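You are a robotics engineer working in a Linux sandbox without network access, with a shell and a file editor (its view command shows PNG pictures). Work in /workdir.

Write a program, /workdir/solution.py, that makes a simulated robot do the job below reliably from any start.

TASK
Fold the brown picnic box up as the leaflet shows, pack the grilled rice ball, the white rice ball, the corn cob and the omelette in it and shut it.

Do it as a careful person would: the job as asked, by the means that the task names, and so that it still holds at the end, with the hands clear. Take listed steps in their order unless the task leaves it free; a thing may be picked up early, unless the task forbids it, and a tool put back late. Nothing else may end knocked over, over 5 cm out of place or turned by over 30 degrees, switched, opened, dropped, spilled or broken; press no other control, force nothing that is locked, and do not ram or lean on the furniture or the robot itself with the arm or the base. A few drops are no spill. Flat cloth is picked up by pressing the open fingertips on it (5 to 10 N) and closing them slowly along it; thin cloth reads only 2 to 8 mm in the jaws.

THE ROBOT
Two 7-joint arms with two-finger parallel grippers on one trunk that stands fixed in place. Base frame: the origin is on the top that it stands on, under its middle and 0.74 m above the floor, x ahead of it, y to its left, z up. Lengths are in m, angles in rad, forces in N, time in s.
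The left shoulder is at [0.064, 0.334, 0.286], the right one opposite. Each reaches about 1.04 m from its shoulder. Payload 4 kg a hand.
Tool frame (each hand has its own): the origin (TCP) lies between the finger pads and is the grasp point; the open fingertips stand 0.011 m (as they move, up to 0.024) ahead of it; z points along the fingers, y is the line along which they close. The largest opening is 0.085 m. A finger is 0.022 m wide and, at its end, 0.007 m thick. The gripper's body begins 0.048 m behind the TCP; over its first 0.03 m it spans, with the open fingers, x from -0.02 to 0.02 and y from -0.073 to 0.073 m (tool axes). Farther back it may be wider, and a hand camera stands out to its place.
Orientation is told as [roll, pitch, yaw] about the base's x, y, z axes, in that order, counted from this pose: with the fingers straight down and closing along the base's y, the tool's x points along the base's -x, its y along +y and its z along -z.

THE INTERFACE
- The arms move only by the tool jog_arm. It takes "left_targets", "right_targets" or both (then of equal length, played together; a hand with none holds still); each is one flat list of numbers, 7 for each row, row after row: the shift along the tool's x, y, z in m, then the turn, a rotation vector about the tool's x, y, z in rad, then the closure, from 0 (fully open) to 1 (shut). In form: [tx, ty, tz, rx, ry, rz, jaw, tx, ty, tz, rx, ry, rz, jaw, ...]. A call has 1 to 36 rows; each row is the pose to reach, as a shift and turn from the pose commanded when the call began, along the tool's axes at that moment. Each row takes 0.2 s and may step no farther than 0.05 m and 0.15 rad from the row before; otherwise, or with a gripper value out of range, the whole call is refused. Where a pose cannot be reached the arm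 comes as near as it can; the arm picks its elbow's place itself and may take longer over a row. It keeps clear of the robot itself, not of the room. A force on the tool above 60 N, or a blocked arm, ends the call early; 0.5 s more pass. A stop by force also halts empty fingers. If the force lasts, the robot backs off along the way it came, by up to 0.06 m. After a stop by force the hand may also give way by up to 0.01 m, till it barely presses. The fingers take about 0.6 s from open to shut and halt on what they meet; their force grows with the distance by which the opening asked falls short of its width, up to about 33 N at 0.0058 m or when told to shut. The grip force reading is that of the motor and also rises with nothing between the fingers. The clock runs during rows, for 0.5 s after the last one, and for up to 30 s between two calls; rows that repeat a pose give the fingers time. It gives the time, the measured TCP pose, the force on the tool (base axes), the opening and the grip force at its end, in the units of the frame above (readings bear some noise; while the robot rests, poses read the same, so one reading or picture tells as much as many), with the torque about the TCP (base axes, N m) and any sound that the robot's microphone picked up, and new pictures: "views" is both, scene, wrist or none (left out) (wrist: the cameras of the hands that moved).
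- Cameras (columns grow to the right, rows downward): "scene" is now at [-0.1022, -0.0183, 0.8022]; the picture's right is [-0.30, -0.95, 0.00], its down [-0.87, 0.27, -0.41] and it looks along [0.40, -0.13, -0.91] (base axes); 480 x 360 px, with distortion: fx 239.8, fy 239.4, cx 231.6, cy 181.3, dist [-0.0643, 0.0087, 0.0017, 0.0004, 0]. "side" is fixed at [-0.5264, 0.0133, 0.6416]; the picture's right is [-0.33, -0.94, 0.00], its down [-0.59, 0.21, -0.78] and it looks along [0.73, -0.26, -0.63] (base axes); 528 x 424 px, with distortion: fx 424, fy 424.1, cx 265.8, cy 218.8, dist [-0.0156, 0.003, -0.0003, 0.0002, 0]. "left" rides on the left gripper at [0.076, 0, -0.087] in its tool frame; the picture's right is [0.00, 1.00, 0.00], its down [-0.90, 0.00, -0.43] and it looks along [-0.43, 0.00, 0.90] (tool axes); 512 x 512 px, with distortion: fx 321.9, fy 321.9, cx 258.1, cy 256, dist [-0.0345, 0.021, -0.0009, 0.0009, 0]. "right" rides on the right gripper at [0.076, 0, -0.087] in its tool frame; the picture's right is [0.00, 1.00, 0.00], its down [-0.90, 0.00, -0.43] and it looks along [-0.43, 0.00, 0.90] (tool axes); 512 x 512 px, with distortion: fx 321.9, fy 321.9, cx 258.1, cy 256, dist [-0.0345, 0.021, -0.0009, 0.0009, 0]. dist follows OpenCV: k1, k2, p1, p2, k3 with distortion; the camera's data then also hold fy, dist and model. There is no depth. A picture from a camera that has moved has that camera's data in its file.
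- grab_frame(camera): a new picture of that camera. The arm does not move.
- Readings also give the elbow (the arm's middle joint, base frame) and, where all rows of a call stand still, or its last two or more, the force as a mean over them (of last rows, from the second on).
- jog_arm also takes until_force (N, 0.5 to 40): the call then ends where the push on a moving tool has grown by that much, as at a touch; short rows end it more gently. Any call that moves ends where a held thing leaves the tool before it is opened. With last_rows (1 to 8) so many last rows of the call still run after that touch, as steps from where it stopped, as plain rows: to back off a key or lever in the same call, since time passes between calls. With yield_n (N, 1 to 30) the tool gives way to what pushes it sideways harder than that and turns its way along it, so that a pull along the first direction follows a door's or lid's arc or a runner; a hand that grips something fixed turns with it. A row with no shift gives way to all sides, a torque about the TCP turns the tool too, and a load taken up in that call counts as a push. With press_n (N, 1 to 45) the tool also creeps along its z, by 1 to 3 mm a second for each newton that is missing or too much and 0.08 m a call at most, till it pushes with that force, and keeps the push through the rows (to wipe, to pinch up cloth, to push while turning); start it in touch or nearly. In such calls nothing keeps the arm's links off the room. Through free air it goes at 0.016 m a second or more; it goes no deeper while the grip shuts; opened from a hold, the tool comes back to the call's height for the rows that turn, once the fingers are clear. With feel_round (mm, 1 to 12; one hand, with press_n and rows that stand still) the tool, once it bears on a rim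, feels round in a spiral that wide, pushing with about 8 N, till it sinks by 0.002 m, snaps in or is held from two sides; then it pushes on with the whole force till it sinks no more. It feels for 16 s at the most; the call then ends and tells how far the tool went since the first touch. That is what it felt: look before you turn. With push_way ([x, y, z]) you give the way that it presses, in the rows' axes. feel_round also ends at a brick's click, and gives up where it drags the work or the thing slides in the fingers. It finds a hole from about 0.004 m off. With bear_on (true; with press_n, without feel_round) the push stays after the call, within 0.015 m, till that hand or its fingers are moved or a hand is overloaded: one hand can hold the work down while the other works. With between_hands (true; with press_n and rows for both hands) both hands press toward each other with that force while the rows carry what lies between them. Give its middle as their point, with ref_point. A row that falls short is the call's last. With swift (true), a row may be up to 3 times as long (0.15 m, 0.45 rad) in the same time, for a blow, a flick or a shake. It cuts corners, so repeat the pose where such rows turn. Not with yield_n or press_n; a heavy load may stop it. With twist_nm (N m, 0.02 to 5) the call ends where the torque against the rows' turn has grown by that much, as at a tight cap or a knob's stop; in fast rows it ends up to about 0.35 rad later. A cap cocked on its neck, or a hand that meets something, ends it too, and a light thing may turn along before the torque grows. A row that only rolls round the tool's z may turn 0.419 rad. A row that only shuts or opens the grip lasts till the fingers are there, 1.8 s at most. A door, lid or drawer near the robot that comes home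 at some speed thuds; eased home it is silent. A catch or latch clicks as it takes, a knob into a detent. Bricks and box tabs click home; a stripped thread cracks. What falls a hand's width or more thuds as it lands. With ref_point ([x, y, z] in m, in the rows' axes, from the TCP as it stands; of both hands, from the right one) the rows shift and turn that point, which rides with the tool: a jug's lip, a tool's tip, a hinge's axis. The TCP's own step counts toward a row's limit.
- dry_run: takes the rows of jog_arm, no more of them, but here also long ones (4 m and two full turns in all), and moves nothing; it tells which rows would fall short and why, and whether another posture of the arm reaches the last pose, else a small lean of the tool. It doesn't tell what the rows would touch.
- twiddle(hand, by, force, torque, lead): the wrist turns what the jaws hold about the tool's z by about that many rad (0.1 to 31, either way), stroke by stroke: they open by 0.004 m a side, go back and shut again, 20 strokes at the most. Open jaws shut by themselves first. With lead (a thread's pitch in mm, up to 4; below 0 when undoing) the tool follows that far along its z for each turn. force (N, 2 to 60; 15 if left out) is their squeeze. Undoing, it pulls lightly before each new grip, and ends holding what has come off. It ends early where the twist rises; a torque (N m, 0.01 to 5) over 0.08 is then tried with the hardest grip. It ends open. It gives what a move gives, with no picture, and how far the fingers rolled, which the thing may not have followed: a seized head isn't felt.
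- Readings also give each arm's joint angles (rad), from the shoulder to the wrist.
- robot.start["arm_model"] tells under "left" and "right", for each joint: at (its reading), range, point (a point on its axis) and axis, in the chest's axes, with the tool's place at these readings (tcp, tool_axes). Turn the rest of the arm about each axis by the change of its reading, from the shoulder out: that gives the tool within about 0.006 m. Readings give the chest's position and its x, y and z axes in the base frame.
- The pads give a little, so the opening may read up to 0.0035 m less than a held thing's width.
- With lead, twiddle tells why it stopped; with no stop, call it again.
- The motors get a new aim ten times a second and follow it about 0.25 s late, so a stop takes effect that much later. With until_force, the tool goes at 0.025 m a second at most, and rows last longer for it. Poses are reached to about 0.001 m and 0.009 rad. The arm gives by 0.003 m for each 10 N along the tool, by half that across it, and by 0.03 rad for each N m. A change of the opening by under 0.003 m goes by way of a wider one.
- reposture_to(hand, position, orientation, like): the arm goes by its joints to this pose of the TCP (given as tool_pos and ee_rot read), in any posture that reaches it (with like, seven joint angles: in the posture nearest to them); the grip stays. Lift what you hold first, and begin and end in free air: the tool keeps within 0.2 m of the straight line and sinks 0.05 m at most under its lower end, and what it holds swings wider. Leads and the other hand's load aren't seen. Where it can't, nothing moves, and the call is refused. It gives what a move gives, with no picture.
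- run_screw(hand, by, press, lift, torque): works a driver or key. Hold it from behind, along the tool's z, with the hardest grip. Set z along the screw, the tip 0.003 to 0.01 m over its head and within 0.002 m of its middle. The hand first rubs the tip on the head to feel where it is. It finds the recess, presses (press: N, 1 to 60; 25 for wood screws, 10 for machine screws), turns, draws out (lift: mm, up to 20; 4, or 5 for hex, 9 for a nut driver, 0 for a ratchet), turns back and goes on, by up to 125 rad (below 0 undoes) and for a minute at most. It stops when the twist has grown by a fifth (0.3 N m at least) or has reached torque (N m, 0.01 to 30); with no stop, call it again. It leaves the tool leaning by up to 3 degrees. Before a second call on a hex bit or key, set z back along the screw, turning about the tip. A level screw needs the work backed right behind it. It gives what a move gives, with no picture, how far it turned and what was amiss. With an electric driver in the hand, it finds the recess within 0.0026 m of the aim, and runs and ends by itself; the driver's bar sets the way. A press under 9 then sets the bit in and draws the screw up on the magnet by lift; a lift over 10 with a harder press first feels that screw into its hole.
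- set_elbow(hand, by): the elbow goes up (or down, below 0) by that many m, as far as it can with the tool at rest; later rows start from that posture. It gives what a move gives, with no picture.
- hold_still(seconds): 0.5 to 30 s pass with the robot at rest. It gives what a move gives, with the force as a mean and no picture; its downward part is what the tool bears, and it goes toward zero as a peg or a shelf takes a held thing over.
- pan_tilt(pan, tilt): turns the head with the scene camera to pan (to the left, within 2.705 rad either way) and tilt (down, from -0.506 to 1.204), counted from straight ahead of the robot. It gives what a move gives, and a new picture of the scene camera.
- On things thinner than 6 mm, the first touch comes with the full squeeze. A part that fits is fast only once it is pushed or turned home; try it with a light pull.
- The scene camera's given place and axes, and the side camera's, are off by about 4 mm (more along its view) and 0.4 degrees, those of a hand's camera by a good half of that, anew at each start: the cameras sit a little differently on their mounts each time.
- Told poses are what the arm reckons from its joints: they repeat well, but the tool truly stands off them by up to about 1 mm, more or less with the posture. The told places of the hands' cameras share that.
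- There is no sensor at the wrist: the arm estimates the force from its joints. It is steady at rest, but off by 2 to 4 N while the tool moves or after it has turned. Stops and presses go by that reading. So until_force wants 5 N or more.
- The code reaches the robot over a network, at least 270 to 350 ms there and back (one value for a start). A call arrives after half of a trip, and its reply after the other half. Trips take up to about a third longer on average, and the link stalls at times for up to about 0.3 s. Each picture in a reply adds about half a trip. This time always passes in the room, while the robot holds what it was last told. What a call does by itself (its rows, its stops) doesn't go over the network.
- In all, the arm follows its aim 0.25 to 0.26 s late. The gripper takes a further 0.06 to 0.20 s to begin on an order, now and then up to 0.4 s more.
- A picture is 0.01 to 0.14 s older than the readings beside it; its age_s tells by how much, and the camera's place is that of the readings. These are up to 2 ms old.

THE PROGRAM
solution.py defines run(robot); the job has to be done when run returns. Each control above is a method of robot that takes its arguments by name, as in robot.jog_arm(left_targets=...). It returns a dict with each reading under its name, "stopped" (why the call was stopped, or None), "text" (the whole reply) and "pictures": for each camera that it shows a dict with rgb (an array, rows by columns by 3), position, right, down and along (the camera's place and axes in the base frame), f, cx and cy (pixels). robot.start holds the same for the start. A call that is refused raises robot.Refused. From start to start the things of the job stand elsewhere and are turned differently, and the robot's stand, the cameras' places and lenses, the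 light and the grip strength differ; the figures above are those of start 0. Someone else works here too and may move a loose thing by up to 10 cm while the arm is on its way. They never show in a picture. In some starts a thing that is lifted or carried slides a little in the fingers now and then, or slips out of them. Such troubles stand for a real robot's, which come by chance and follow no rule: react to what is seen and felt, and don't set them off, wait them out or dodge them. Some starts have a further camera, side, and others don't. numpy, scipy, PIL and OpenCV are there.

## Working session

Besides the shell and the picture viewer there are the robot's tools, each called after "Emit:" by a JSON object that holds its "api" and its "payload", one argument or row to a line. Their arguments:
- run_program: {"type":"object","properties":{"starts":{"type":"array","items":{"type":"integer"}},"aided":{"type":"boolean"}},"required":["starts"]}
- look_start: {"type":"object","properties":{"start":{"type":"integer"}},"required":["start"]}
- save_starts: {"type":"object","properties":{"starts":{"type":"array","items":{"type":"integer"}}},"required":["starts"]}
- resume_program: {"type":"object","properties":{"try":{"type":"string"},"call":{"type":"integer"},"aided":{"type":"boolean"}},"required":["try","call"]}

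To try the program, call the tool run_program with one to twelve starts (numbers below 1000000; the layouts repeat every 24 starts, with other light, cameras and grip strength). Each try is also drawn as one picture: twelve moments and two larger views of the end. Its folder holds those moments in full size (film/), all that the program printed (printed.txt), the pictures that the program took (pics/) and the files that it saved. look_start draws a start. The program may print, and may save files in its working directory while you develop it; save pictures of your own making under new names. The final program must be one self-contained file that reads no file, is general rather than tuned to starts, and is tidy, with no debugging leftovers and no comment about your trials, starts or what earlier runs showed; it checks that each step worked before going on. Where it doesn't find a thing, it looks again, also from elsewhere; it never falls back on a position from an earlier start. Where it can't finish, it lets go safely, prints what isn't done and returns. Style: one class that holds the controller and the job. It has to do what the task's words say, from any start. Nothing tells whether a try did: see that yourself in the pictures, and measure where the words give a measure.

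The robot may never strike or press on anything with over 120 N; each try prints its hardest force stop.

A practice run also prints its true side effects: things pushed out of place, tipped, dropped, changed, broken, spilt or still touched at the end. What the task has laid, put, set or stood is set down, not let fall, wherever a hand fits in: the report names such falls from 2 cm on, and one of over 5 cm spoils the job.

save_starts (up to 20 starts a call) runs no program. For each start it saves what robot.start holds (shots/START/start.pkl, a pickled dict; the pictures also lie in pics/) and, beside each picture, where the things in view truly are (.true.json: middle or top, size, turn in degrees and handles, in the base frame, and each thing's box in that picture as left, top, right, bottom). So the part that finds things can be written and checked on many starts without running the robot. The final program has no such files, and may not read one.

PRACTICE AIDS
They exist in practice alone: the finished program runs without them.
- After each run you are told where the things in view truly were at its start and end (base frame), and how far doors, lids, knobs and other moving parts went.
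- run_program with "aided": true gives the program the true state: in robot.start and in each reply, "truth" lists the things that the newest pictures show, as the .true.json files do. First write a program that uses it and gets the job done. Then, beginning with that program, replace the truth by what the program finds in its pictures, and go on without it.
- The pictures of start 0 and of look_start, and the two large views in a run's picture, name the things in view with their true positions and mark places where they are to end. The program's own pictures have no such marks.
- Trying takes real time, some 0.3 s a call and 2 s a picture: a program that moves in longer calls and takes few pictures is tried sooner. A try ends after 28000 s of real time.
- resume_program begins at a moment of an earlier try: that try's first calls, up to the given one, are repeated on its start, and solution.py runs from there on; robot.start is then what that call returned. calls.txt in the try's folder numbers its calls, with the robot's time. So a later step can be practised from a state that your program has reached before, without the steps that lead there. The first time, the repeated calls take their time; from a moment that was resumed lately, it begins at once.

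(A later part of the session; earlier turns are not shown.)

```bash
cd /workdir && cat src/b_strokes.py src/d_look.py
```

```text
def stroke(keys, penalty=0.0):
    """A stroke from (place of the middle of the fingertips, tool axes, opening, rows) for each pose."""
    return Stroke(np.array([pose(tip - axes[:, 2] * tip_reach(opening), axes) for tip, axes, opening, _ in keys]),
                  np.array([key[2] for key in keys], float), np.array([key[3] for key in keys]), penalty)


def attitude(out, spin, lean):
    """Fingers down and closing along out, spun about the vertical, then leant about out."""
    return turn(out, lean) @ turn(EZ, np.degrees(np.arctan2(out[1], out[0])) - 90 + spin) @ FINGERS_DOWN


def tip_extent(axes, direction):
    """How far the end of the shut fingers spreads from its middle in this direction."""
    return np.abs(direction @ axes[:, :2]) @ TIP_HALF


def on_face(radius, degrees):
    """Outward distance and height of a point on the outer face of a panel folded by so much."""
    c, s = np.cos(np.radians(degrees)), np.sin(np.radians(degrees))
    return np.array([radius * c + CARD / 2 * s, radius * s + CARD / 2 * (1 - c)])


def edge_lift(length):
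    """The way (outward distance, height, rows) of a fingertip that raises a flat panel by its edge.

    The finger presses on the edge and takes it half way up by friction, then takes it again lower down.
    """
    def along_arc(*keys):
        return [(*(on_face(length, degrees) - [press, drop]), rows) for degrees, press, drop, rows in keys]

    return ([(length + .008, HOVER, 1), (length + .008, .005, 1), (length + .006, -.002, 2)]
            + along_arc((0, .015, .002, 7), (0, .015, 0, 1), (20, .016, 0, 6), (45, .016, .002, 5))
            + [(length + .004, .025, 3), (length + .006, .003, 3)]
            + along_arc((20, .010, .014, 3), (45, .009, .014, 4), (70, .004, .015, 4)))


def crease_way(length):
    """The way of a fingertip that raises a flat panel and presses it right over, to spring back square."""
    radius = length - .012
    over = [(*on_face(radius, degrees), 3) for degrees in (95, 125, 150, 170)]
    return edge_lift(length) + over + [(*on_face(radius, 135), 3), (0, radius, 3), (.008, HOVER, 4)]


def side_way():
    """The way that creases a side wall, then eases it back so that its ears will swing clear of the floor."""
    return crease_way(.0514)[:-1] + [(.008, .062, 2), (-.038, .062, 2), (-.038, .038, 2), (-.018, .038, 3),
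                                     (-.018, .038, 2), (-.03, .04, 2), (-.03, HOVER, 2)]


def roll_way():
    """The way of a fingertip that raises the front wall by the inner wall and rolls that over the ears."""
    length = .1085
    way = [(length + .008, HOVER, 1), (length + .008, .005, 1), (length + .006, -.002, 2), (length - .01, -.002, 5)]
    way += [(*on_face(length - press, degrees), rows)
            for degrees, press, rows in ((0, .01, 1), (10, .011, 6), (25, .011, 5), (42, .01, 5))]
    way += [(length - .004, .055, 3), (length + .007, .035, 2), (length + .007, .003, 3)]
    way += [(*(on_face(length - press, degrees) - [0, .016]), 4)
            for degrees, press in ((10, .009), (30, .009), (52, .008), (72, .008))]
    way += [(*(on_face(.037, degrees) + [0, .052]), 4) for degrees in (110, 145)]
    return way + [(-.04, .056, 3), (-.044, .043, 3), (-.041, .033, 3), (-.025, .026, 4), (-.04, .055, 4), (-.03, .1, 5)]


def crease_strokes(name, way, places, rolls=(4, 16)):
    """Strokes that take the sharp, narrow side of the shut fingers along a way across a crease."""
    panel = PANELS[name]
    strokes = []
    for place, spin, lean, roll in itertools.product(places, (90, 270), LEANS, rolls):
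        axes = turn(np.cross(panel.out, EZ), roll) @ attitude(panel.out, spin, lean)
        origin = (panel.hinge * [1, 1, 0] + np.abs(np.cross(EZ, panel.out)) * place
                  + TIP_HALF[0] * axes[:, 0] * np.sign(axes[:, 0] @ panel.out) + EZ * TIP_HALF[1] * abs(axes[2, 1]))
        strokes.append(stroke([(origin + panel.out * u + EZ * z, axes, 0, rows) for u, z, rows in way],
                              (lean / 50) ** 2 + 4 * abs(place) + abs(roll) / 100))
    return strokes


def ear_strokes(name):
    """Strokes that sweep an ear round with one finger and pinch it flat onto its side wall."""
    ear, side = PANELS[name], PANELS[PANELS[name].parent]
    # Outward place of the sweeping finger's pad, place of its near edge past the crease, height, opening, roll, rows.
    # The finger pushes low down and far from the crease, or the wall would tip and the ear dig in.
    way = [(.060, .024, .1, 0, 0, 1), (.060, .024, .036, 0, 0, 3), (.030, .034, .036, 0, 6, 2),
           (.008, .045, .035, .008, 12, 2), (-.012, .042, .035, .024, 14, 2), (-.028, .024, .036, .042, 10, 2),
           (-.032, .000, .038, .046, 3, 3), (-.028, -.022, .038, .036, 0, 3), (-.018, -.033, .038, .023, 0, 3),
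           (-.007, -.038, .038, EAR_PINCH, 0, 3), (-.007, -.038, .038, EAR_PINCH, 0, 3),
           (-.030, -.030, .038, .030, 0, 4), (-.034, -.012, .038, .034, 0, 3), (-.034, .000, .046, .034, 0, 3),
           (-.034, .000, .06, .044, 0, 2), (-.034, .000, .1, .044, 0, 2)]
    strokes = []
    for spin, lean in itertools.product((0, 180), LEANS):
        half_width = TIP_HALF[0] * (1 + abs(np.sin(np.radians(lean)))) / np.cos(np.radians(lean))
        keys = []
        for a, b, z, opening, roll, rows in way:
            axes = turn(np.cross(EZ, side.out), roll) @ attitude(side.out, spin, lean)
            pad = side.hinge + side.out * a + EZ * z + ear.out * (abs(ear.hinge[1]) + b + half_width)
            across = axes[:, 1] * np.sign(axes[:, 1] @ side.out)
            keys.append((pad + across * opening / 2 + axes[:, 2] * .014, axes, opening, rows))
        strokes.append(stroke(keys, (lean / 45) ** 2))
    return strokes


def tuck_strokes():
    """Strokes that take the rolled front wall between the fingers, pinch it shut and press its tabs into their slots."""
    wall = PANELS["front"]
    # Outward place and height of the outer fingertip, opening, roll, rows.
    way = [(.056, .1, MAX_OPENING, 25, 1), (.056, .02, MAX_OPENING, 25, 3), (.02, .033, MAX_OPENING, 26, 3),
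           (0, .041, MAX_OPENING, 28, 3), (0, .042, .052, 28, 5), (.001, .02, .049, 25, 4), (.001, .012, .042, 22, 3),
           (.001, .01, .034, 12, 3), (.001, .007, .027, 0, 3), (-.0034, .007, 0, 0, 8), (.011, .007, .03, 0, 4),
           (.011, .072, .03, 0, 3), (-.006, .072, 0, 0, 4), (-.006, .054, 0, 0, 4), (-.006, HOVER, 0, 0, 3)]
    strokes = []
    for place, spin, lean in itertools.product((0, -.025, .025), (0, 180), LEANS):
        keys = []
        for u, z, opening, roll, rows in way:
            axes = turn(EX, roll) @ attitude(wall.out, spin, lean)
            tip = wall.hinge * [1, 1, 0] + EX * place + wall.out * u + EZ * (z + TIP_HALF[0] * abs(axes[2, 0]))
            keys.append((tip + turn(EX, roll)[:, 1] * opening / 2, axes, opening, rows))
        strokes.append(stroke(keys, (lean / 40) ** 2 + 6 * abs(place)))
    return strokes


def grip_strokes(walls, penalty=0.0):
    """Strokes that take hold of one of these upright walls from above."""
    strokes = []
    for name, place, spin, lean in itertools.product(walls, (0, -.045, .045), (0, 180), LEANS):
        wall = PANELS[name]
        axes = attitude(wall.out, spin, lean)
        middle = wall.hinge - wall.out * (.0034 if name == "front" else 0)
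        spot = middle + np.cross(EZ, wall.out) * place + EZ * .04 + axes[:, 2] * .014
        strokes.append(stroke([(spot + EZ * z, axes, opening, 3) for z, opening in ((.06, .04), (0, .04), (0, 0))],
                              penalty + (lean / 45) ** 2))
    return strokes


def carrying(grip, shifts):
    """A stroke that takes hold as the given one does, moves the box by the shifts and lets go again."""
    poses, openings, rows, penalty = grip
    return Stroke(np.concatenate([poses, np.array(shifts) @ poses[-1], shifts[-1] @ poses[::-1]]),
                  np.concatenate([openings, np.full(len(shifts), openings[-1]), openings[::-1]]),
                  np.concatenate([rows, np.full(len(shifts), 4), rows[::-1]]), penalty)


def leaning_attitudes(tilts, spins):
    """Tool axes with the fingers down or tilted all round, each with its tilt."""
    return [(turn(turn(EZ, bearing)[0], tilt) @ turn(EZ, spin) @ FINGERS_DOWN, tilt) for tilt in tilts
            for bearing in (range(0, 360, 30) if tilt else [0]) for spin in spins]


def press_strokes(spots):
    """Strokes that set the shut fingertips down on the card at one of the spots (x, y, penalty)."""
    return [stroke([(np.array([x, y, z + tip_extent(axes, EZ)]), axes, 0, 3) for z in (HOVER, CARD)],
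                   penalty + (tilt / 65) ** 2)
            for axes, tilt in leaning_attitudes((0, 18, 33, 48), range(0, 360, 45)) for x, y, penalty in spots]


def clear_of_card(strokes, states, but=(), gap=0.005):
    """The strokes that touch no raised panel but those named, in any of these states of the box."""
    names = [name for name in PANELS if name not in but]
    covers = hand_spheres(np.array([s.poses for s in strokes]), np.array([s.openings for s in strokes]))
    raised = [b for angles in states for b in panel_blocks(np.eye(4), angles, names) if b[0][2, 3] > 2 * CARD]
    return [s for s, room in zip(strokes, block_gap(covers, raised).min(1)) if room > gap]


def on_lid(back, lid, radius=LID):
    """Outward distance from the back crease and height of a point on the lid's outer face."""
    return WALL * np.array([np.cos(np.radians(back)), np.sin(np.radians(back))]) + on_face(radius, back + lid)


def raise_strokes():
    """Strokes that take the upright flap and draw the back wall up by it, with the lid kept taut."""
    # Angle of the back wall, stretch, lift and opening.
    way = ([(0, 0, .06, .05), (0, 0, 0, .05), (0, 0, 0, 0)] + [(back, .003, 0, 0) for back in (12, 25, 38, 52, 66, 79, 92)]
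           + [(74, 0, 0, 0), (56, 0, 0, 0), (56, 0, 0, .07), (56, 0, .06, .07)])
    strokes = []
    for place, spin, lean, first_roll in itertools.product((0, -.03, .03), (0, 180), LEANS, (0, 20)):
        keys = []
        for back, stretch, lift, opening in way:
            tilt = turn(EX, first_roll + (26 - first_roll) * back / 92)
            axes = tilt @ attitude(EY, spin, lean)
            crease = PANELS["back"].hinge + EX * place + turn(EX, back) @ EY * (WALL + LID + stretch)
            keys.append((crease + tilt @ EZ * .031 + axes[:, 2] * .014 + EZ * lift, axes, opening, 3))
        strokes.append(stroke(keys, (lean / 45) ** 2))
    return strokes


def shut_way(back, lid):
    """The way of a fingertip that lowers the lid from these angles, then goes round it and tucks the flap in."""
    way = [(*(on_lid(back, lid) + [.025, z]), 3) for z in (.05, -.012 if back + lid < 100 else .012)]
    way += [(*on_lid(*(at if sum(at[:2]) > back + lid else (back, lid, .148))), 4)
            for at in ((0, 0), (62, 4, .146), (77, 9, .14), (88, 18, .132), (92, 32, .128), (92, 46, .13),
                       (92, 58, .134), (91, 70, .14))]
    return way + [(-.14, .125, 3), (-.205, .125, 3), (-.205, .075, 4), (-.175, .075, 5), (-.177, .058, 5),
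                  (-.195, .061, 3), (-.2, .125, 3)]


def lid_strokes():
    """Strokes that take over the lowered lid with the shut fingertips and press it home."""
    way = [(90, 69, .045), (90, 69, 0), (94, 77, 0), (95, 85, -.004)]
    strokes = []
    for (axes, tilt), x in itertools.product(leaning_attitudes((18, 33, 48), range(0, 360, 45)), (0, -.04, .04)):
        if axes[1, 2] < 0.01:
            keys = [(np.array([x, *on_lid(back, lid, .06)]) + EY * PANELS["back"].hinge[1] + EZ * lift
                     - turn(EX, back + lid)[:, 2] * tip_extent(axes, turn(EX, back + lid)[:, 2]), axes, 0, 4)
                    for back, lid, lift in way]
            strokes.append(stroke(keys, (tilt / 65) ** 2 + 4 * abs(x)))
    return strokes


def swept(states):
    """The points of the card that are off the table in these states."""
    points = card_points(states)
    return points[points[:, 2] > 2 * CARD]


def recipe(name, angles):
    """How to fold this panel of a box that stands at these crease angles."""
    s = -1 if name.startswith("left") else 1
    along, touched = np.cross(EZ, PANELS[name].out), [name]
    if name == "lid":
        works = crease_strokes("back", shut_way(angles["back"], angles.get("lid", 0)), (0,), (0,))
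        states = [{**angles, "back": back, "lid": lid, "flap": 88} for back, lid in ((60, 0), (90, 0), (90, 45), (90, 90))]
        return Recipe(works, lid_strokes(), swept(states), states[-1], 0 * along, 9)
    if name == "back":
        holds = [grip for wall in SIDES + ("front",) for grip in wall_grips(wall, angles, 0 if wall == "front" else .7)]
        states = [{**angles, "back": back, "flap": flap} for back, flap in ((18, 90), (60, 50), (90, 20), (35, 60))]
        holds = clear_of_card(holds, states[2:3], but=SIDES + EARS + FRONT)
        return Recipe(raise_strokes(), holds, swept(states), states[-1], 0 * along, 0)
    if name in SIDES:
        touched += [ear for ear in EARS if PANELS[ear].parent == name]
        works = crease_strokes(name, side_way(), (0, -.035, .035, -.065, .065))
        spots = [(s * x, y, 0) for x in (-.055, -.01) for y in (-.07, -.035, 0, .035, .07)]
        passing = [{name: 45}, {name: 100}, {name: 140}, {**dict.fromkeys(touched, -43), name: 84}]
    elif name in EARS:
        touched, along = [name, PANELS[name].parent], 0 * along
        works = ear_strokes(name)
        spots = [(s * x, y, 0) for x in (-.035, .01) for y in (-.17, -.115, -.04, .04, .115, .19)]
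        passing = [{name: 0}, {name: 45}, {name: 135}, dict.fromkeys(touched, 90)]
    elif name == "inner":
        touched = EARS[:2]
        works = crease_strokes("front", roll_way(), (0, -.018, .018, -.036, .036), (4,))
        spots = [(x, y, 0) for x in (-.036, -.018, 0, .018, .036) for y in (.04, .055, .07)]
        passing = [dict(zip(FRONT, state)) for state in ((30, 0, 0), (60, 0, 0), (100, 30, 30), (90, 70, 20), (48, 51, 40))]
    elif name == "front":
        touched, along = EARS[:2] + FRONT, 0 * along
        works = tuck_strokes()
        spots = [(x, y, 0) for x in (-.04, 0, .04) for y in (.06, .115, .16, .21)]
        passing = [dict(zip(FRONT, state)) for state in ((90, 51, 40), (90, 90, 90))]
    elif name == "flap":
        works = crease_strokes(name, crease_way(.0425), (0, -.02, .02))
        spots = [(x, y, 0) for x in (-.02, 0, .02) for y in (.15, .19, .225)]
        passing = [{name: 45}, {name: 170}, {name: 103}]
    else:
        works = crease_strokes(name, crease_way(.043), (0, -.028, .028))
        spots = [(s * x, y, 0) for x in (-.06, -.035, -.01) for y in (.18, .205, .233, .261)]
        passing = [{name: 45}, {name: 170}, {name: 103}]
    states = [{**angles, **state} for state in passing]
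    return Recipe(clear_of_card(works, [angles], touched), clear_of_card(press_strokes(spots), [angles] + states),
                  np.concatenate([swept(states), LID_FEET if PANELS[name].parent == "lid" else FLOOR_FEET]),
                  states[-1], along, 0)


def wall_grips(wall, angles, penalty=0.0):
    """The grips on a wall that keep clear of the rest of the box."""
    parts = FRONT + EARS[:2] if wall == "front" else (wall,)
    return clear_of_card(grip_strokes([wall], penalty), [angles], parts)


def food_grips(food, lean):
    """Strokes in a food's frame that close on it where it is narrowest, so that it will not turn in the jaws."""
    ways = np.arange(0, 360, 3)
    spread = food.outline @ [np.cos(np.radians(ways)), np.sin(np.radians(ways))]
    widths = np.ptp(spread, axis=0)
    steady = widths < np.minimum(ndimage.minimum_filter1d(widths, 17, mode="wrap") + .0012, widths.min() + .006)
    taken = []
    for i in np.argsort(widths):
        if steady[i] and all(abs(wrapped(ways[i] - ways[k])) > 28 for k in taken):
            taken.append(i)
    strokes = []
    for i in taken:
        way = turn(EZ, ways[i])[:, 0]
        axes, wide = attitude(way, 0, lean), min(widths[i] + .022, MAX_OPENING)
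        spot = (way * (spread[:, i].max() - widths[i] / 2) + axes[:, 2] * [.009, .009, 0]
                + EZ * max(.008, .004 + tip_extent(axes, EZ)))
        strokes.append(stroke([(spot + EZ * .09, axes, wide, 1), (spot, axes, wide, 5),
                               (spot, axes, widths[i] - FOOD_SQUEEZE, 4)], (lean / 40) ** 2))
    return strokes


def packing(grip, start, goal, bulge):
    """A stroke that takes a food with this grip from its start to the goal, on a way that bulges sideways."""
    first, leg = place_of(start), place_of(goal) - place_of(start)
    leg[2] = wrapped(leg[2])
    aside = np.cross(EZ, leg * [1, 1, 0]) * bulge
    lift = pose(EZ * (CARRY_HEIGHT - .008))
    carried = [lift @ flat_pose(*(first + share * leg + np.sin(np.pi * share) * aside)) for share in np.linspace(0, 1, 8)]
    held, loose = grip.openings[-1], grip.openings[-1] + FOOD_SQUEEZE + .009
    frames = np.array(carried + [pose(EZ * .015) @ goal, goal, goal, pose(EZ * .09) @ goal])
    return Stroke(np.concatenate([start @ grip.poses, frames @ grip.poses[-1]]),
                  np.concatenate([grip.openings, [held] * 10, [loose] * 2]),
                  np.concatenate([grip.rows, [5] + [2] * 7 + [4, 3, 3, 4]]),
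                  grip.penalty + abs(bulge) + abs(leg[2]) / 500)


    # ---------------------------------------------------------------- looking

    def view(self, picture):
        return View(picture, np.concatenate([self.present_spheres(hand) for hand in HANDS] + [self.columns()]))

    def turn_head(self, pan, tilt):
        self.reading = self.robot.pan_tilt(pan=float(np.clip(pan, -2.7, 2.7)), tilt=float(min(tilt, 1.2)))
        self.head = camera_frame(self.reading["pictures"]["scene"])
        return self.view(self.reading, "scene")

    def camera(self, name):
        return self.head if name == "scene" else self.tool(name) @ self.mounts[name]

    def look(self, target, cameras=CAMERAS):
        """Views from those of the cameras that face the target; the head is turned to it."""
        views = []
        for name in cameras:
            x, y, z = line = target - self.camera(name)[:3, 3]
            off_axis = np.degrees(np.arccos(min(unit(line) @ self.camera(name)[:3, 2], 1)))
            if name == "scene" and off_axis > 20:
                views.append(self.turn_head(np.arctan2(y, x), np.arctan2(-z, np.hypot(x, y))))
            elif off_axis < 58:
                views.append(self.view(self.robot.grab_frame(camera=name), name))
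        return views

    def look_closely(self, target, distance, hands=HANDS):
        """Bring a hand's camera over the target, to a place from which it was not seen lately, and tell which hand."""
        moves = []
        for hand in hands:
            strokes, mount = [], self.mounts[hand]
            for axes, tilt in leaning_attitudes((0, 18, 35), range(0, 360, 30)):
                along = axes @ mount[:3, 2]
                eye = target - along * distance
                sight = np.insert(np.linspace(eye, target, 12)[:-3], 3, 0, axis=1)
                free = min(sphere_gap(sight, self.columns()), block_gap(sight, self.surroundings(False)))
                if -along[2] > 0.8 and all(np.linalg.norm(eye - seen) > 0.3 * distance for seen in self.eyes[-3:]):
                    strokes.append(Stroke(pose(eye - axes @ mount[:3, 3], axes)[None], np.array([MAX_OPENING]), [1],
                                          3 * (1 + along[2]) + 20 * max(0.07 - free, 0)))
            moves += self.moves(strokes, np.eye(4), [hand])[:40:10]
        for move in sorted(moves, key=lambda move: move.cost):
            try:
                self.reach(move)
            except NoWay:
                continue
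            self.eyes.append(self.camera(move.hand)[:3, 3])
            return move.hand
        return None
```

```bash
cd /workdir && cat src/c_ctrl.py
```

```text
class PicnicPacker:
    def __init__(self, robot):
        self.robot = robot
        self.reading = robot.start
        self.arms = {hand: self.upright_arm(robot.start["arm_model"][hand]) for hand in HANDS}
        self.aim = {hand: self.tool(hand) for hand in HANDS}
        self.opening = {hand: min(self.reading[hand + "_gripper_width"], MAX_OPENING) for hand in HANDS}
        self.mounts = {hand: np.linalg.inv(self.tool(hand)) @ camera_frame(robot.start["pictures"][hand]) for hand in HANDS}
        self.head = camera_frame(robot.start["pictures"]["scene"])
        self.eyes = []
        self.random = np.random.default_rng(0)
        self.table = self.leaflet = self.board = self.box = self.chart = None
        self.angles = {}
        self.foods, self.packed = {}, {}
        self.pending = [name for stage in STAGES for name in stage]
        self.holder = None
        self.sounds = ""

    # ---------------------------------------------------------------- kinematics

    def upright_arm(self, model):
        """The arm's joint points, axis signs and tool pose with all joints at zero."""
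        frame, points, signs = pose(self.reading["chest position"]), [], []
        for point, axis, angle in zip(model["point"], unit(np.array(model["axis"])), model["at"]):
            points.append(placed(frame, point))
            signs.append(np.sign((frame[:3, :3] @ axis).sum()))
            axes = turn(axis, -np.degrees(angle))
            frame = frame @ pose(point - axes @ point, axes)
        tool = frame @ pose(model["tcp"], np.array(model["tool_axes"]).T)
        return {"points": np.array(points + [tool[:3, 3]]), "signs": np.array(signs),
                "axes": np.round(tool[:3, :3]), "range": np.array(model["range"])}

    def forward(self, hand, joints):
        """Tool poses, joint points and joint axes for a batch of joint angles."""
        arm, count = self.arms[hand], len(joints)
        x, y, z = (np.tile(axis, (count, 1)) for axis in np.eye(3))
        at = np.tile(arm["points"][0], (count, 1))
        cos, sin = np.cos(joints), np.sin(joints) * arm["signs"]
        points, axes = [], []
        for i, link in enumerate(np.diff(arm["points"], axis=0)):
            c, s = cos[:, i, None], sin[:, i, None]
            points.append(at)
            axes.append((y if i % 2 else z) * arm["signs"][i])
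            if i % 2:
                z, x = c * z + s * x, c * x - s * z
            else:
                x, y = c * x + s * y, c * y - s * x
            at = at + link[0] * x + link[1] * y + link[2] * z
        tools = np.tile(np.eye(4), (count, 1, 1))
        tools[:, :3, :3], tools[:, :3, 3] = np.stack([x, y, z], -1) @ arm["axes"], at
        return tools, np.stack(points, 1), np.stack(axes, 1)

    def postures(self, hand, tools):
        """Rough joint angles for the tool poses at several elbow places, and the pose that each is for."""
        arm = self.arms[hand]
        heights = arm["points"][:, 2]
        upper, fore, wrist = np.diff(heights[[1, 3, 5, 7]])
        shoulder = np.append(arm["points"][0, :2], heights[1])
        spans = tools[:, :3, 3] - wrist * tools[:, :3, 2] - shoulder
        lengths = np.linalg.norm(spans, axis=1)
        near = np.flatnonzero((lengths > 0.24) & (lengths < upper + fore - 0.002))
        which, swivel, branch = (grid.ravel() for grid in np.meshgrid(near, [0.05, -.4, .4, -.8, .8], [1, -1]))
        line, length = unit(spans[which]), lengths[which, None]
        up = unit(EZ - line * line[:, 2:])
        along = (upper ** 2 - fore ** 2 + length ** 2) / (2 * length)
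        elbow = line * along + np.sqrt(upper ** 2 - along ** 2) * (
            up * np.cos(swivel)[:, None] + np.cross(line, up) * np.sin(swivel)[:, None])
        joints = np.zeros((len(which), 7))
        if len(which):
            joints[:, 0] = np.arctan2(branch * elbow[:, 1], branch * elbow[:, 0])
            joints[:, 1] = branch * np.arccos(elbow[:, 2] / upper)
            so_far = Rotation.from_euler("ZY", joints[:, :2])
            forearm = so_far.inv().apply(unit(spans[which] - elbow))
            joints[:, 2], joints[:, 3] = np.arctan2(forearm[:, 1], forearm[:, 0]), np.arccos(forearm[:, 2])
            so_far = so_far * Rotation.from_euler("ZY", joints[:, 2:4])
            rest = so_far.inv().as_matrix() @ tools[which, :3, :3] @ arm["axes"].T
            joints[:, 4] = np.arctan2(rest[:, 1, 2], rest[:, 0, 2])
            joints[:, 5] = np.arccos(np.clip(rest[:, 2, 2], -1, 1))
            joints[:, 6] = np.arctan2(rest[:, 2, 1], -rest[:, 2, 0])
        natural = np.abs(joints[:, 2]) < 1.9
        return (joints * arm["signs"])[natural], which[natural]

    def tracked(self, hand, joints, tools):
        """Where the joints end when the tool is jogged to the poses, and whether it gets there freely."""
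        for share in (0.5, 1, 1, 1):
            now, points, axes = self.forward(hand, joints)
            twist = np.cross(now[:, :3, :3], tools[:, :3, :3], axis=1).sum(2) / 2
            miss = np.concatenate([tools[:, :3, 3] - now[:, :3, 3], twist], 1)
            columns = np.concatenate([np.cross(axes, now[:, None, :3, 3] - points), axes], 2)
            square = np.swapaxes(columns, 1, 2) @ columns + 1e-5 * np.eye(6)
            joints = joints + share * (columns @ np.linalg.solve(square, miss[..., None]))[..., 0]
        return joints, (np.linalg.norm(miss, axis=1) < 0.004) & (self.joint_room(hand, joints) > 0)

    def joint_room(self, hand, joints):
        low, high = self.arms[hand]["range"].T
        return np.minimum(joints - low - [.06, .06, .06, .25, .06, .06, .06], high - 0.04 - joints).min(-1)

    # ---------------------------------------------------------------- obstacles

    def spheres(self, hand, joints, openings):
        tools, points, _ = self.forward(hand, joints)
        return np.concatenate([hand_spheres(tools, openings), link_spheres(points)], 1)

    def present_spheres(self, hand):
        return self.spheres(hand, self.joints(hand)[None], self.opening[hand])[0]

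    def column(self, hand):
        """Spheres that cover the fixed foot of an arm, up to its shoulder."""
        x, y, _ = self.arms[hand]["points"][0]
        return np.array([[x, y, z, r] for z, r in ((.02, .052), (.06, .052), (.1, .05), (.14, .05), (.18, .052),
                                                   (.23, .06), (.285, .068))])

    def columns(self):
        return np.concatenate([self.column(hand) for hand in HANDS])

    def loose_things(self, with_board=True):
        """Blocks for the leaflet, and for the board and the foods that are not yet packed."""
        blocks = []
        if self.leaflet is not None:
            sheet = self.leaflet @ pose(axes=turn(EX, LEAFLET_SLOPE))
            blocks += [block(sheet, (-.212, 0, -.01), (.212, .3, .002)),
                       block(self.leaflet, (-.212, .09, 0), (.212, .2, .17)),
                       block(self.leaflet, (-.212, 0, 0), (.212, .2, .001))]
        if with_board and self.board is not None:
            blocks += [block(self.board, (-.05, -.16, 0), (.05, .16, .012))] + [*map(food_block, self.foods.values())]
        return blocks

    def surroundings(self, with_board=True):
        """Blocks for the table top, the camera post, the furniture round the table and what stands on it."""
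        blocks = [block(np.eye(4), (-2, -2, -1), (2, 2, 0))] + post_blocks()
        if self.table is not None:
            blocks += [block(self.table, (-2, -2, -1), (2, -.85, 2)), block(self.table, (.35, -2, -1), (2, 2, .37)),
                       block(self.table, (-.02, -.9, -1), (.35, -.66, .4))]
        return blocks + self.loose_things(with_board)

    def chart_table(self):
        """Chart the room that there is at each spot of the table: to the edge, for flat card and for raised card."""
        cells = np.stack(np.meshgrid(CHART, CHART, 0, 0, indexing="ij"), -1)[:, :, 0]
        edge = (TABLE_HALF - np.abs(cells[:, :, 0, :2])).min(-1)
        cells[..., :3] = placed(self.table, cells[..., :3])
        flat = block_gap(cells, self.loose_things())
        cells[..., 2] = 0.04
        raised = np.min([flat, block_gap(cells, post_blocks()), sphere_gap(cells, self.columns())], axis=0)
        self.chart = np.array([edge, flat, raised], np.float32)

    def box_room(self, spots, yaw, points):
        """Room round these points of the card with the box at each of the spots (x, y), turned by the yaw.

        Points below the card are those that the table has to bear.
        """
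        layer = np.digitize(points[:, 2], [-CARD, 2 * CARD])
        origins = ((spots - self.table[:2, 3]) @ self.table[:2, :2]).astype(np.float32)
        offsets = (points @ turn(EZ, yaw - yaw_of(self.table)).T).astype(np.float32)
        row, column = (np.clip((origins[..., k, None] + offsets[:, k] - CHART[0]) / (CHART[1] - CHART[0]) + 0.5,
                               0, len(CHART) - 1).astype(int) for k in (0, 1))
        return self.chart[layer, row, column].min(-1)

    def hand_gap(self, spheres, blocks):
        """Room round the hand; its pads may touch the table, which is the first block."""
        above = (spheres[..., PADS:, 2] - spheres[..., PADS:, 3]).min(-1) + 0.015
        return np.minimum(np.minimum(block_gap(spheres, blocks[1:]), sphere_gap(spheres, self.columns())), above)

    def link_gap(self, hand, links, blocks):
        return np.minimum(block_gap(links, blocks), sphere_gap(links, self.column(OTHER[hand])))

    # ---------------------------------------------------------------- planning

    def moves(self, strokes, frame, hands=HANDS, with_board=True):
        """All ways to play one of these strokes (of equal length, given in the frame), best first."""
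        if not strokes:
            return []
        blocks = self.surroundings(with_board)
        tools = frame @ np.array([stroke.poses for stroke in strokes])
        covers = hand_spheres(tools, np.array([stroke.openings for stroke in strokes]))
        room = self.hand_gap(covers, blocks).min(1)
        clear = np.flatnonzero(room > MARGIN)
        found = []
        for hand in hands:
            joints, which = self.postures(hand, tools[clear, 0])
            which = clear[which]
            gap, chain, links = room[which], np.zeros((len(which), 0, 7)), np.zeros((len(which), 0, 11, 4))
            for k in range(tools.shape[1]):
                if not len(which):
                    break
                joints, good = self.tracked(hand, joints, tools[which, k])
                now = link_spheres(self.forward(hand, joints)[1])
                gap = np.minimum(gap, self.link_gap(hand, now, blocks))
                good &= gap > MARGIN
                chain, links = np.append(chain, joints[:, None], 1)[good], np.append(links, now[:, None], 1)[good]
                joints, which, gap = joints[good], which[good], gap[good]
            if len(which):
                costs = (crowding(gap) + 2 * np.maximum(0.2 - self.joint_room(hand, chain).min(1), 0)
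                         + 0.15 * np.linalg.norm((chain[:, 0] - self.joints(hand)) * JOINT_LEVER, axis=1))
                whole = np.concatenate([covers[which], links], 2)
                found += [Move(hand, strokes[i]._replace(poses=tools[i]), chain[n], whole[n],
                               costs[n] + strokes[i].penalty) for n, i in enumerate(which)]
        return sorted(found, key=lambda move: move.cost)

    def pair(self, works, holds, along, joined):
        """The best plan from one hand's working moves and the other's holding moves, or None.

        The hands should be in line along the given direction. Where the holder joins in late, the forces
        are slight and the arms may come closer.
        """
        best, margin = None, ARM_MARGIN / 2 if joined else ARM_MARGIN
        holds = holds[:40] + holds[40::len(holds) // 200 + 1]
        resting = np.array([move.spheres[-1] for move in holds])
        spots = np.array([move.stroke.poses[-1][:3, 3] for move in holds])
        for work in works[:10] + works[10::len(works) // 25 + 1]:
            bound = best.cost if best else np.inf
            askew = np.abs((spots - work.stroke.poses[1][:3, 3]) @ along)
            costs = work.cost + np.array([move.cost for move in holds]) + (askew / 0.04) ** 2
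            alive = np.flatnonzero((costs < bound) & (askew < 0.045))
            gaps = np.full(len(alive), 1.0)
            for k in sorted(range(joined, len(work.spheres)), key=lambda k: (k % 4, -k)):
                gaps = np.minimum(gaps, sphere_gap(resting[alive], work.spheres[k]))
                keep = (gaps > margin) & (costs[alive] + crowding(gaps) < bound)
                alive, gaps = alive[keep], gaps[keep]
            totals = costs[alive] + crowding(gaps)
            for n in np.argsort(totals):
                if sphere_gap(holds[alive[n]].spheres, work.spheres[[joined, -1]]).min() > margin:
                    best = Plan(totals[n], work, holds[alive[n]])
                    break
        return best

    def route(self, hand, first, last, other):
        """Joint waypoints from first to last past all obstacles and the other arm's spheres, or None."""
        blocks = self.surroundings()
        if self.box is not None:
            blocks += panel_blocks(self.box, self.angles)
        low, high = self.arms[hand]["range"].T

        def gaps(joints):
            spheres = self.spheres(hand, joints, self.opening[hand])
            fist, links = spheres[:, :-11], spheres[:, -11:]
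            folded = np.linalg.norm(fist[:, :, None, :3] - links[:, None, :4, :3], axis=-1) - fist[:, :, None, 3]
            return np.min([self.hand_gap(fist, blocks), self.link_gap(hand, links, blocks),
                           sphere_gap(spheres, other), folded.min((1, 2)) - 0.055,
                           fist[..., 2].min(1) - 0.04], axis=0)

        def span(a, b):
            return np.linalg.norm((a - b) * JOINT_LEVER, axis=-1)

        ends = gaps(np.array([first, last])) - 0.004

        def free(a, b):
            line = np.linspace(a, b, int(span(a, b) / 0.015) + 2)
            need = np.minimum(ends[0] + 0.05 * span(line, first), ends[1] + 0.05 * span(line, last))
            return bool(np.all(gaps(line) > np.minimum(need, 0.03)))

        if ends[1] < 0:
            return None
        if free(first, last):
            return [first, last]
        trees = [[[first]], [[last]]]
        for attempt in range(1200):
            grown, facing = trees[attempt % 2], trees[1 - attempt % 2]
            target = first + self.random.random() * (last - first)
            target = np.clip(target + self.random.normal(size=7) * min(0.25 + attempt / 300, 1.5), low + .1, high - .1)
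            chain = min(grown, key=lambda chain: span(chain[-1], target))
            target = chain[-1] + (target - chain[-1]) * min(1, 0.25 / span(chain[-1], target))
            if not free(chain[-1], target):
                continue
            grown.append(chain + [target])
            meeting = min(facing, key=lambda chain: span(chain[-1], target))
            if free(target, meeting[-1]):
                way = (grown[-1] + meeting[::-1])[::-1 if attempt % 2 else 1]
                for _ in range(2):
                    way = [q for a, b in zip(way, way[1:]) for q in np.linspace(a, b, 3, endpoint=False)] + way[-1:]
                    short, i = way[:1], 0
                    while i < len(way) - 1:
                        i = next((k for k in range(len(way) - 1, i + 1, -1) if free(way[i], way[k])), i + 1)
                        short.append(way[i])
                    way = short[::-1]
                return way
        return None

    # ---------------------------------------------------------------- moving

    def tool(self, hand):
        axes = Rotation.from_euler("xyz", self.reading[hand + "_ee_rot"]).as_matrix() @ FINGERS_DOWN
        return pose(self.reading[hand + "_tool_pos"], axes)

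    def joints(self, hand):
        return np.array(self.reading[hand + "_joint angles"])

    def force(self, hand):
        return np.array(self.reading[hand + "_ft_force"])

    def jog(self, hand, poses, openings=None, rows=1, partner=None, **options):
        """Take the tool through the poses in straight lines, and the other through the partner poses.

        Returns why it stopped early, if it did.
        """
        openings = np.broadcast_to(self.opening[hand] if openings is None else openings, len(poses))
        ways = {hand: poses} if partner is None else {hand: poses, OTHER[hand]: partner}
        steps, before, width = [], self.aim, self.opening[hand]
        for k, (opening, least) in enumerate(zip(openings, np.broadcast_to(rows, len(poses)))):
            legs = {side: shift_and_turn(before[side], way[k]) for side, way in ways.items()}
            count = max(least, *(int(max(np.linalg.norm(leg[:3]) / 0.025, np.linalg.norm(leg[3:]) / 0.12)) + 1
                                 for leg in legs.values()))
            for share in np.arange(1, count + 1) / count:
                steps.append(({side: before[side] @ pose(leg[:3] * share, Rotation.from_rotvec(leg[3:] * share).as_matrix())
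                               for side, leg in legs.items()}, width + share * (opening - width)))
            before, width = steps[-1]
        for first in range(0, len(steps), 36):
            targets = {side + "_targets": [] for side in ways}
            for goals, self.opening[hand] in steps[first:first + 36]:
                for side, goal in goals.items():
                    targets[side + "_targets"] += [*shift_and_turn(self.aim[side], goal).tolist(),
                                                   float(np.clip(1 - self.opening[side] / MAX_OPENING, 0, 1))]
            self.reading = self.robot.jog_arm(**targets, **options)
            self.sounds += self.reading["text"]
            self.aim.update(goals)
            if self.reading["stopped"] or "out of reach" in self.reading["text"]:
                self.aim.update({side: self.tool(side) for side in (HANDS if self.reading["stopped"] else ways)})
                return self.reading["stopped"] or "out of reach"
        return None

    def set_opening(self, hand, opening):
        if abs(opening - self.opening[hand]) > 1e-4:
            self.opening[hand] = opening
            self.jog(hand, [self.aim[hand]])

    def follow(self, hand, way):
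        """Drive the joints through the waypoints in short legs, and tell whether they kept to them."""
        for a, b in zip(way, way[1:]):
            for joints in np.linspace(a, b, int(np.linalg.norm((b - a) * JOINT_LEVER) / 0.4) + 2)[1:]:
                goal = self.forward(hand, joints[None])[0][0]
                tilt = Rotation.from_matrix(goal[:3, :3] @ FINGERS_DOWN).as_euler("xyz")
                try:
                    self.reading = self.robot.reposture_to(hand=hand, position=goal[:3, 3].tolist(),
                                                           orientation=tilt.tolist(), like=joints.tolist())
                except self.robot.Refused as refusal:
                    raise Trouble(f"the {hand} arm would not move ({refusal})")
                self.aim[hand] = goal
                if self.reading["stopped"]:
                    self.aim = {side: self.tool(side) for side in HANDS}
                    raise Trouble(f"the {hand} arm did not arrive ({self.reading['stopped']})")
                if np.abs(self.joints(hand) - joints).max() > 0.2:
                    return False
        return True

    def rest_posture(self, hand, *others):
        """Joint angles that hold the hand high up, out of the view and clear of the other arm and these spheres."""
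        others = np.concatenate([spheres.reshape(-1, 4) for spheres in (self.present_spheres(OTHER[hand]), *others)])
        blocks = self.surroundings()
        sign = self.arms[hand]["signs"][0]
        choices = np.array([[sign * swing, lean, 0, 1.5, 0, 1.4, self.joints(hand)[6]]
                            for swing in np.linspace(-2.6, 2.6, 27) for lean in (-0.3, -0.1, 0.1)])
        spheres = self.spheres(hand, choices, MAX_OPENING)
        room = np.minimum(block_gap(spheres, blocks), sphere_gap(spheres, others))
        outward = sign * choices[:, 0] * np.sign(self.arms[hand]["points"][0, 1])
        return choices[np.argmax(30 * np.minimum(room, 0.07) - np.abs(outward - 0.7))]

    def travel(self, goals, attempts=4):
        """Bring each hand to its joint angles, setting one arm aside first where they block each other."""
        orders = [[(hand, goals[hand]) for hand in order] for order in itertools.permutations(goals)]
        orders += [[(OTHER[legs[0][0]], self.rest_posture(OTHER[legs[0][0]]))] + legs for legs in orders
                   if not self.holder]
        for legs in orders:
            at, ways = {hand: self.joints(hand) for hand in HANDS}, []
            for hand, goal in legs:
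                other = self.spheres(OTHER[hand], at[OTHER[hand]][None], self.opening[OTHER[hand]])
                way = self.route(hand, at[hand], goal, other)
                if way is None:
                    break
                ways.append((hand, way))
                at[hand] = goal
            else:
                if all(self.follow(hand, way) for hand, way in ways):
                    return None
                if attempts == 1:
                    raise Trouble("an arm will not take the planned posture")
                return self.travel(goals, attempts - 1)
        raise NoWay("there is no clear way for the arms")

    def reach(self, *moves):
        """Bring the hands to the starts of their moves; a hand without one keeps out of the way."""
        goals = {move.hand: move.joints[0] for move in moves}
        idle = OTHER[moves[0].hand]
        if idle not in goals and (sphere_gap(self.present_spheres(idle), moves[0].spheres) < 0.05
                                  or self.tool(idle)[2, 3] < 0.33):
            goals = {idle: self.rest_posture(idle, moves[0].spheres), **goals}
        for move in moves:
            self.set_opening(move.hand, min(move.stroke.openings[0], self.opening[move.hand]))
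        self.travel(goals)
        for move in moves:
            self.set_opening(move.hand, move.stroke.openings[0])

    def play(self, move, first=1, last=None, shift=np.eye(4)):
        """Play a stretch of a move's stroke, shifted by as much as its object has since moved."""
        poses, openings, rows, _ = move.stroke
        stopped = self.jog(move.hand, shift @ poses[first:last], openings[first:last], rows[first:last])
        if stopped:
            raise Trouble(f"the {move.hand} hand was stopped ({stopped})")
```

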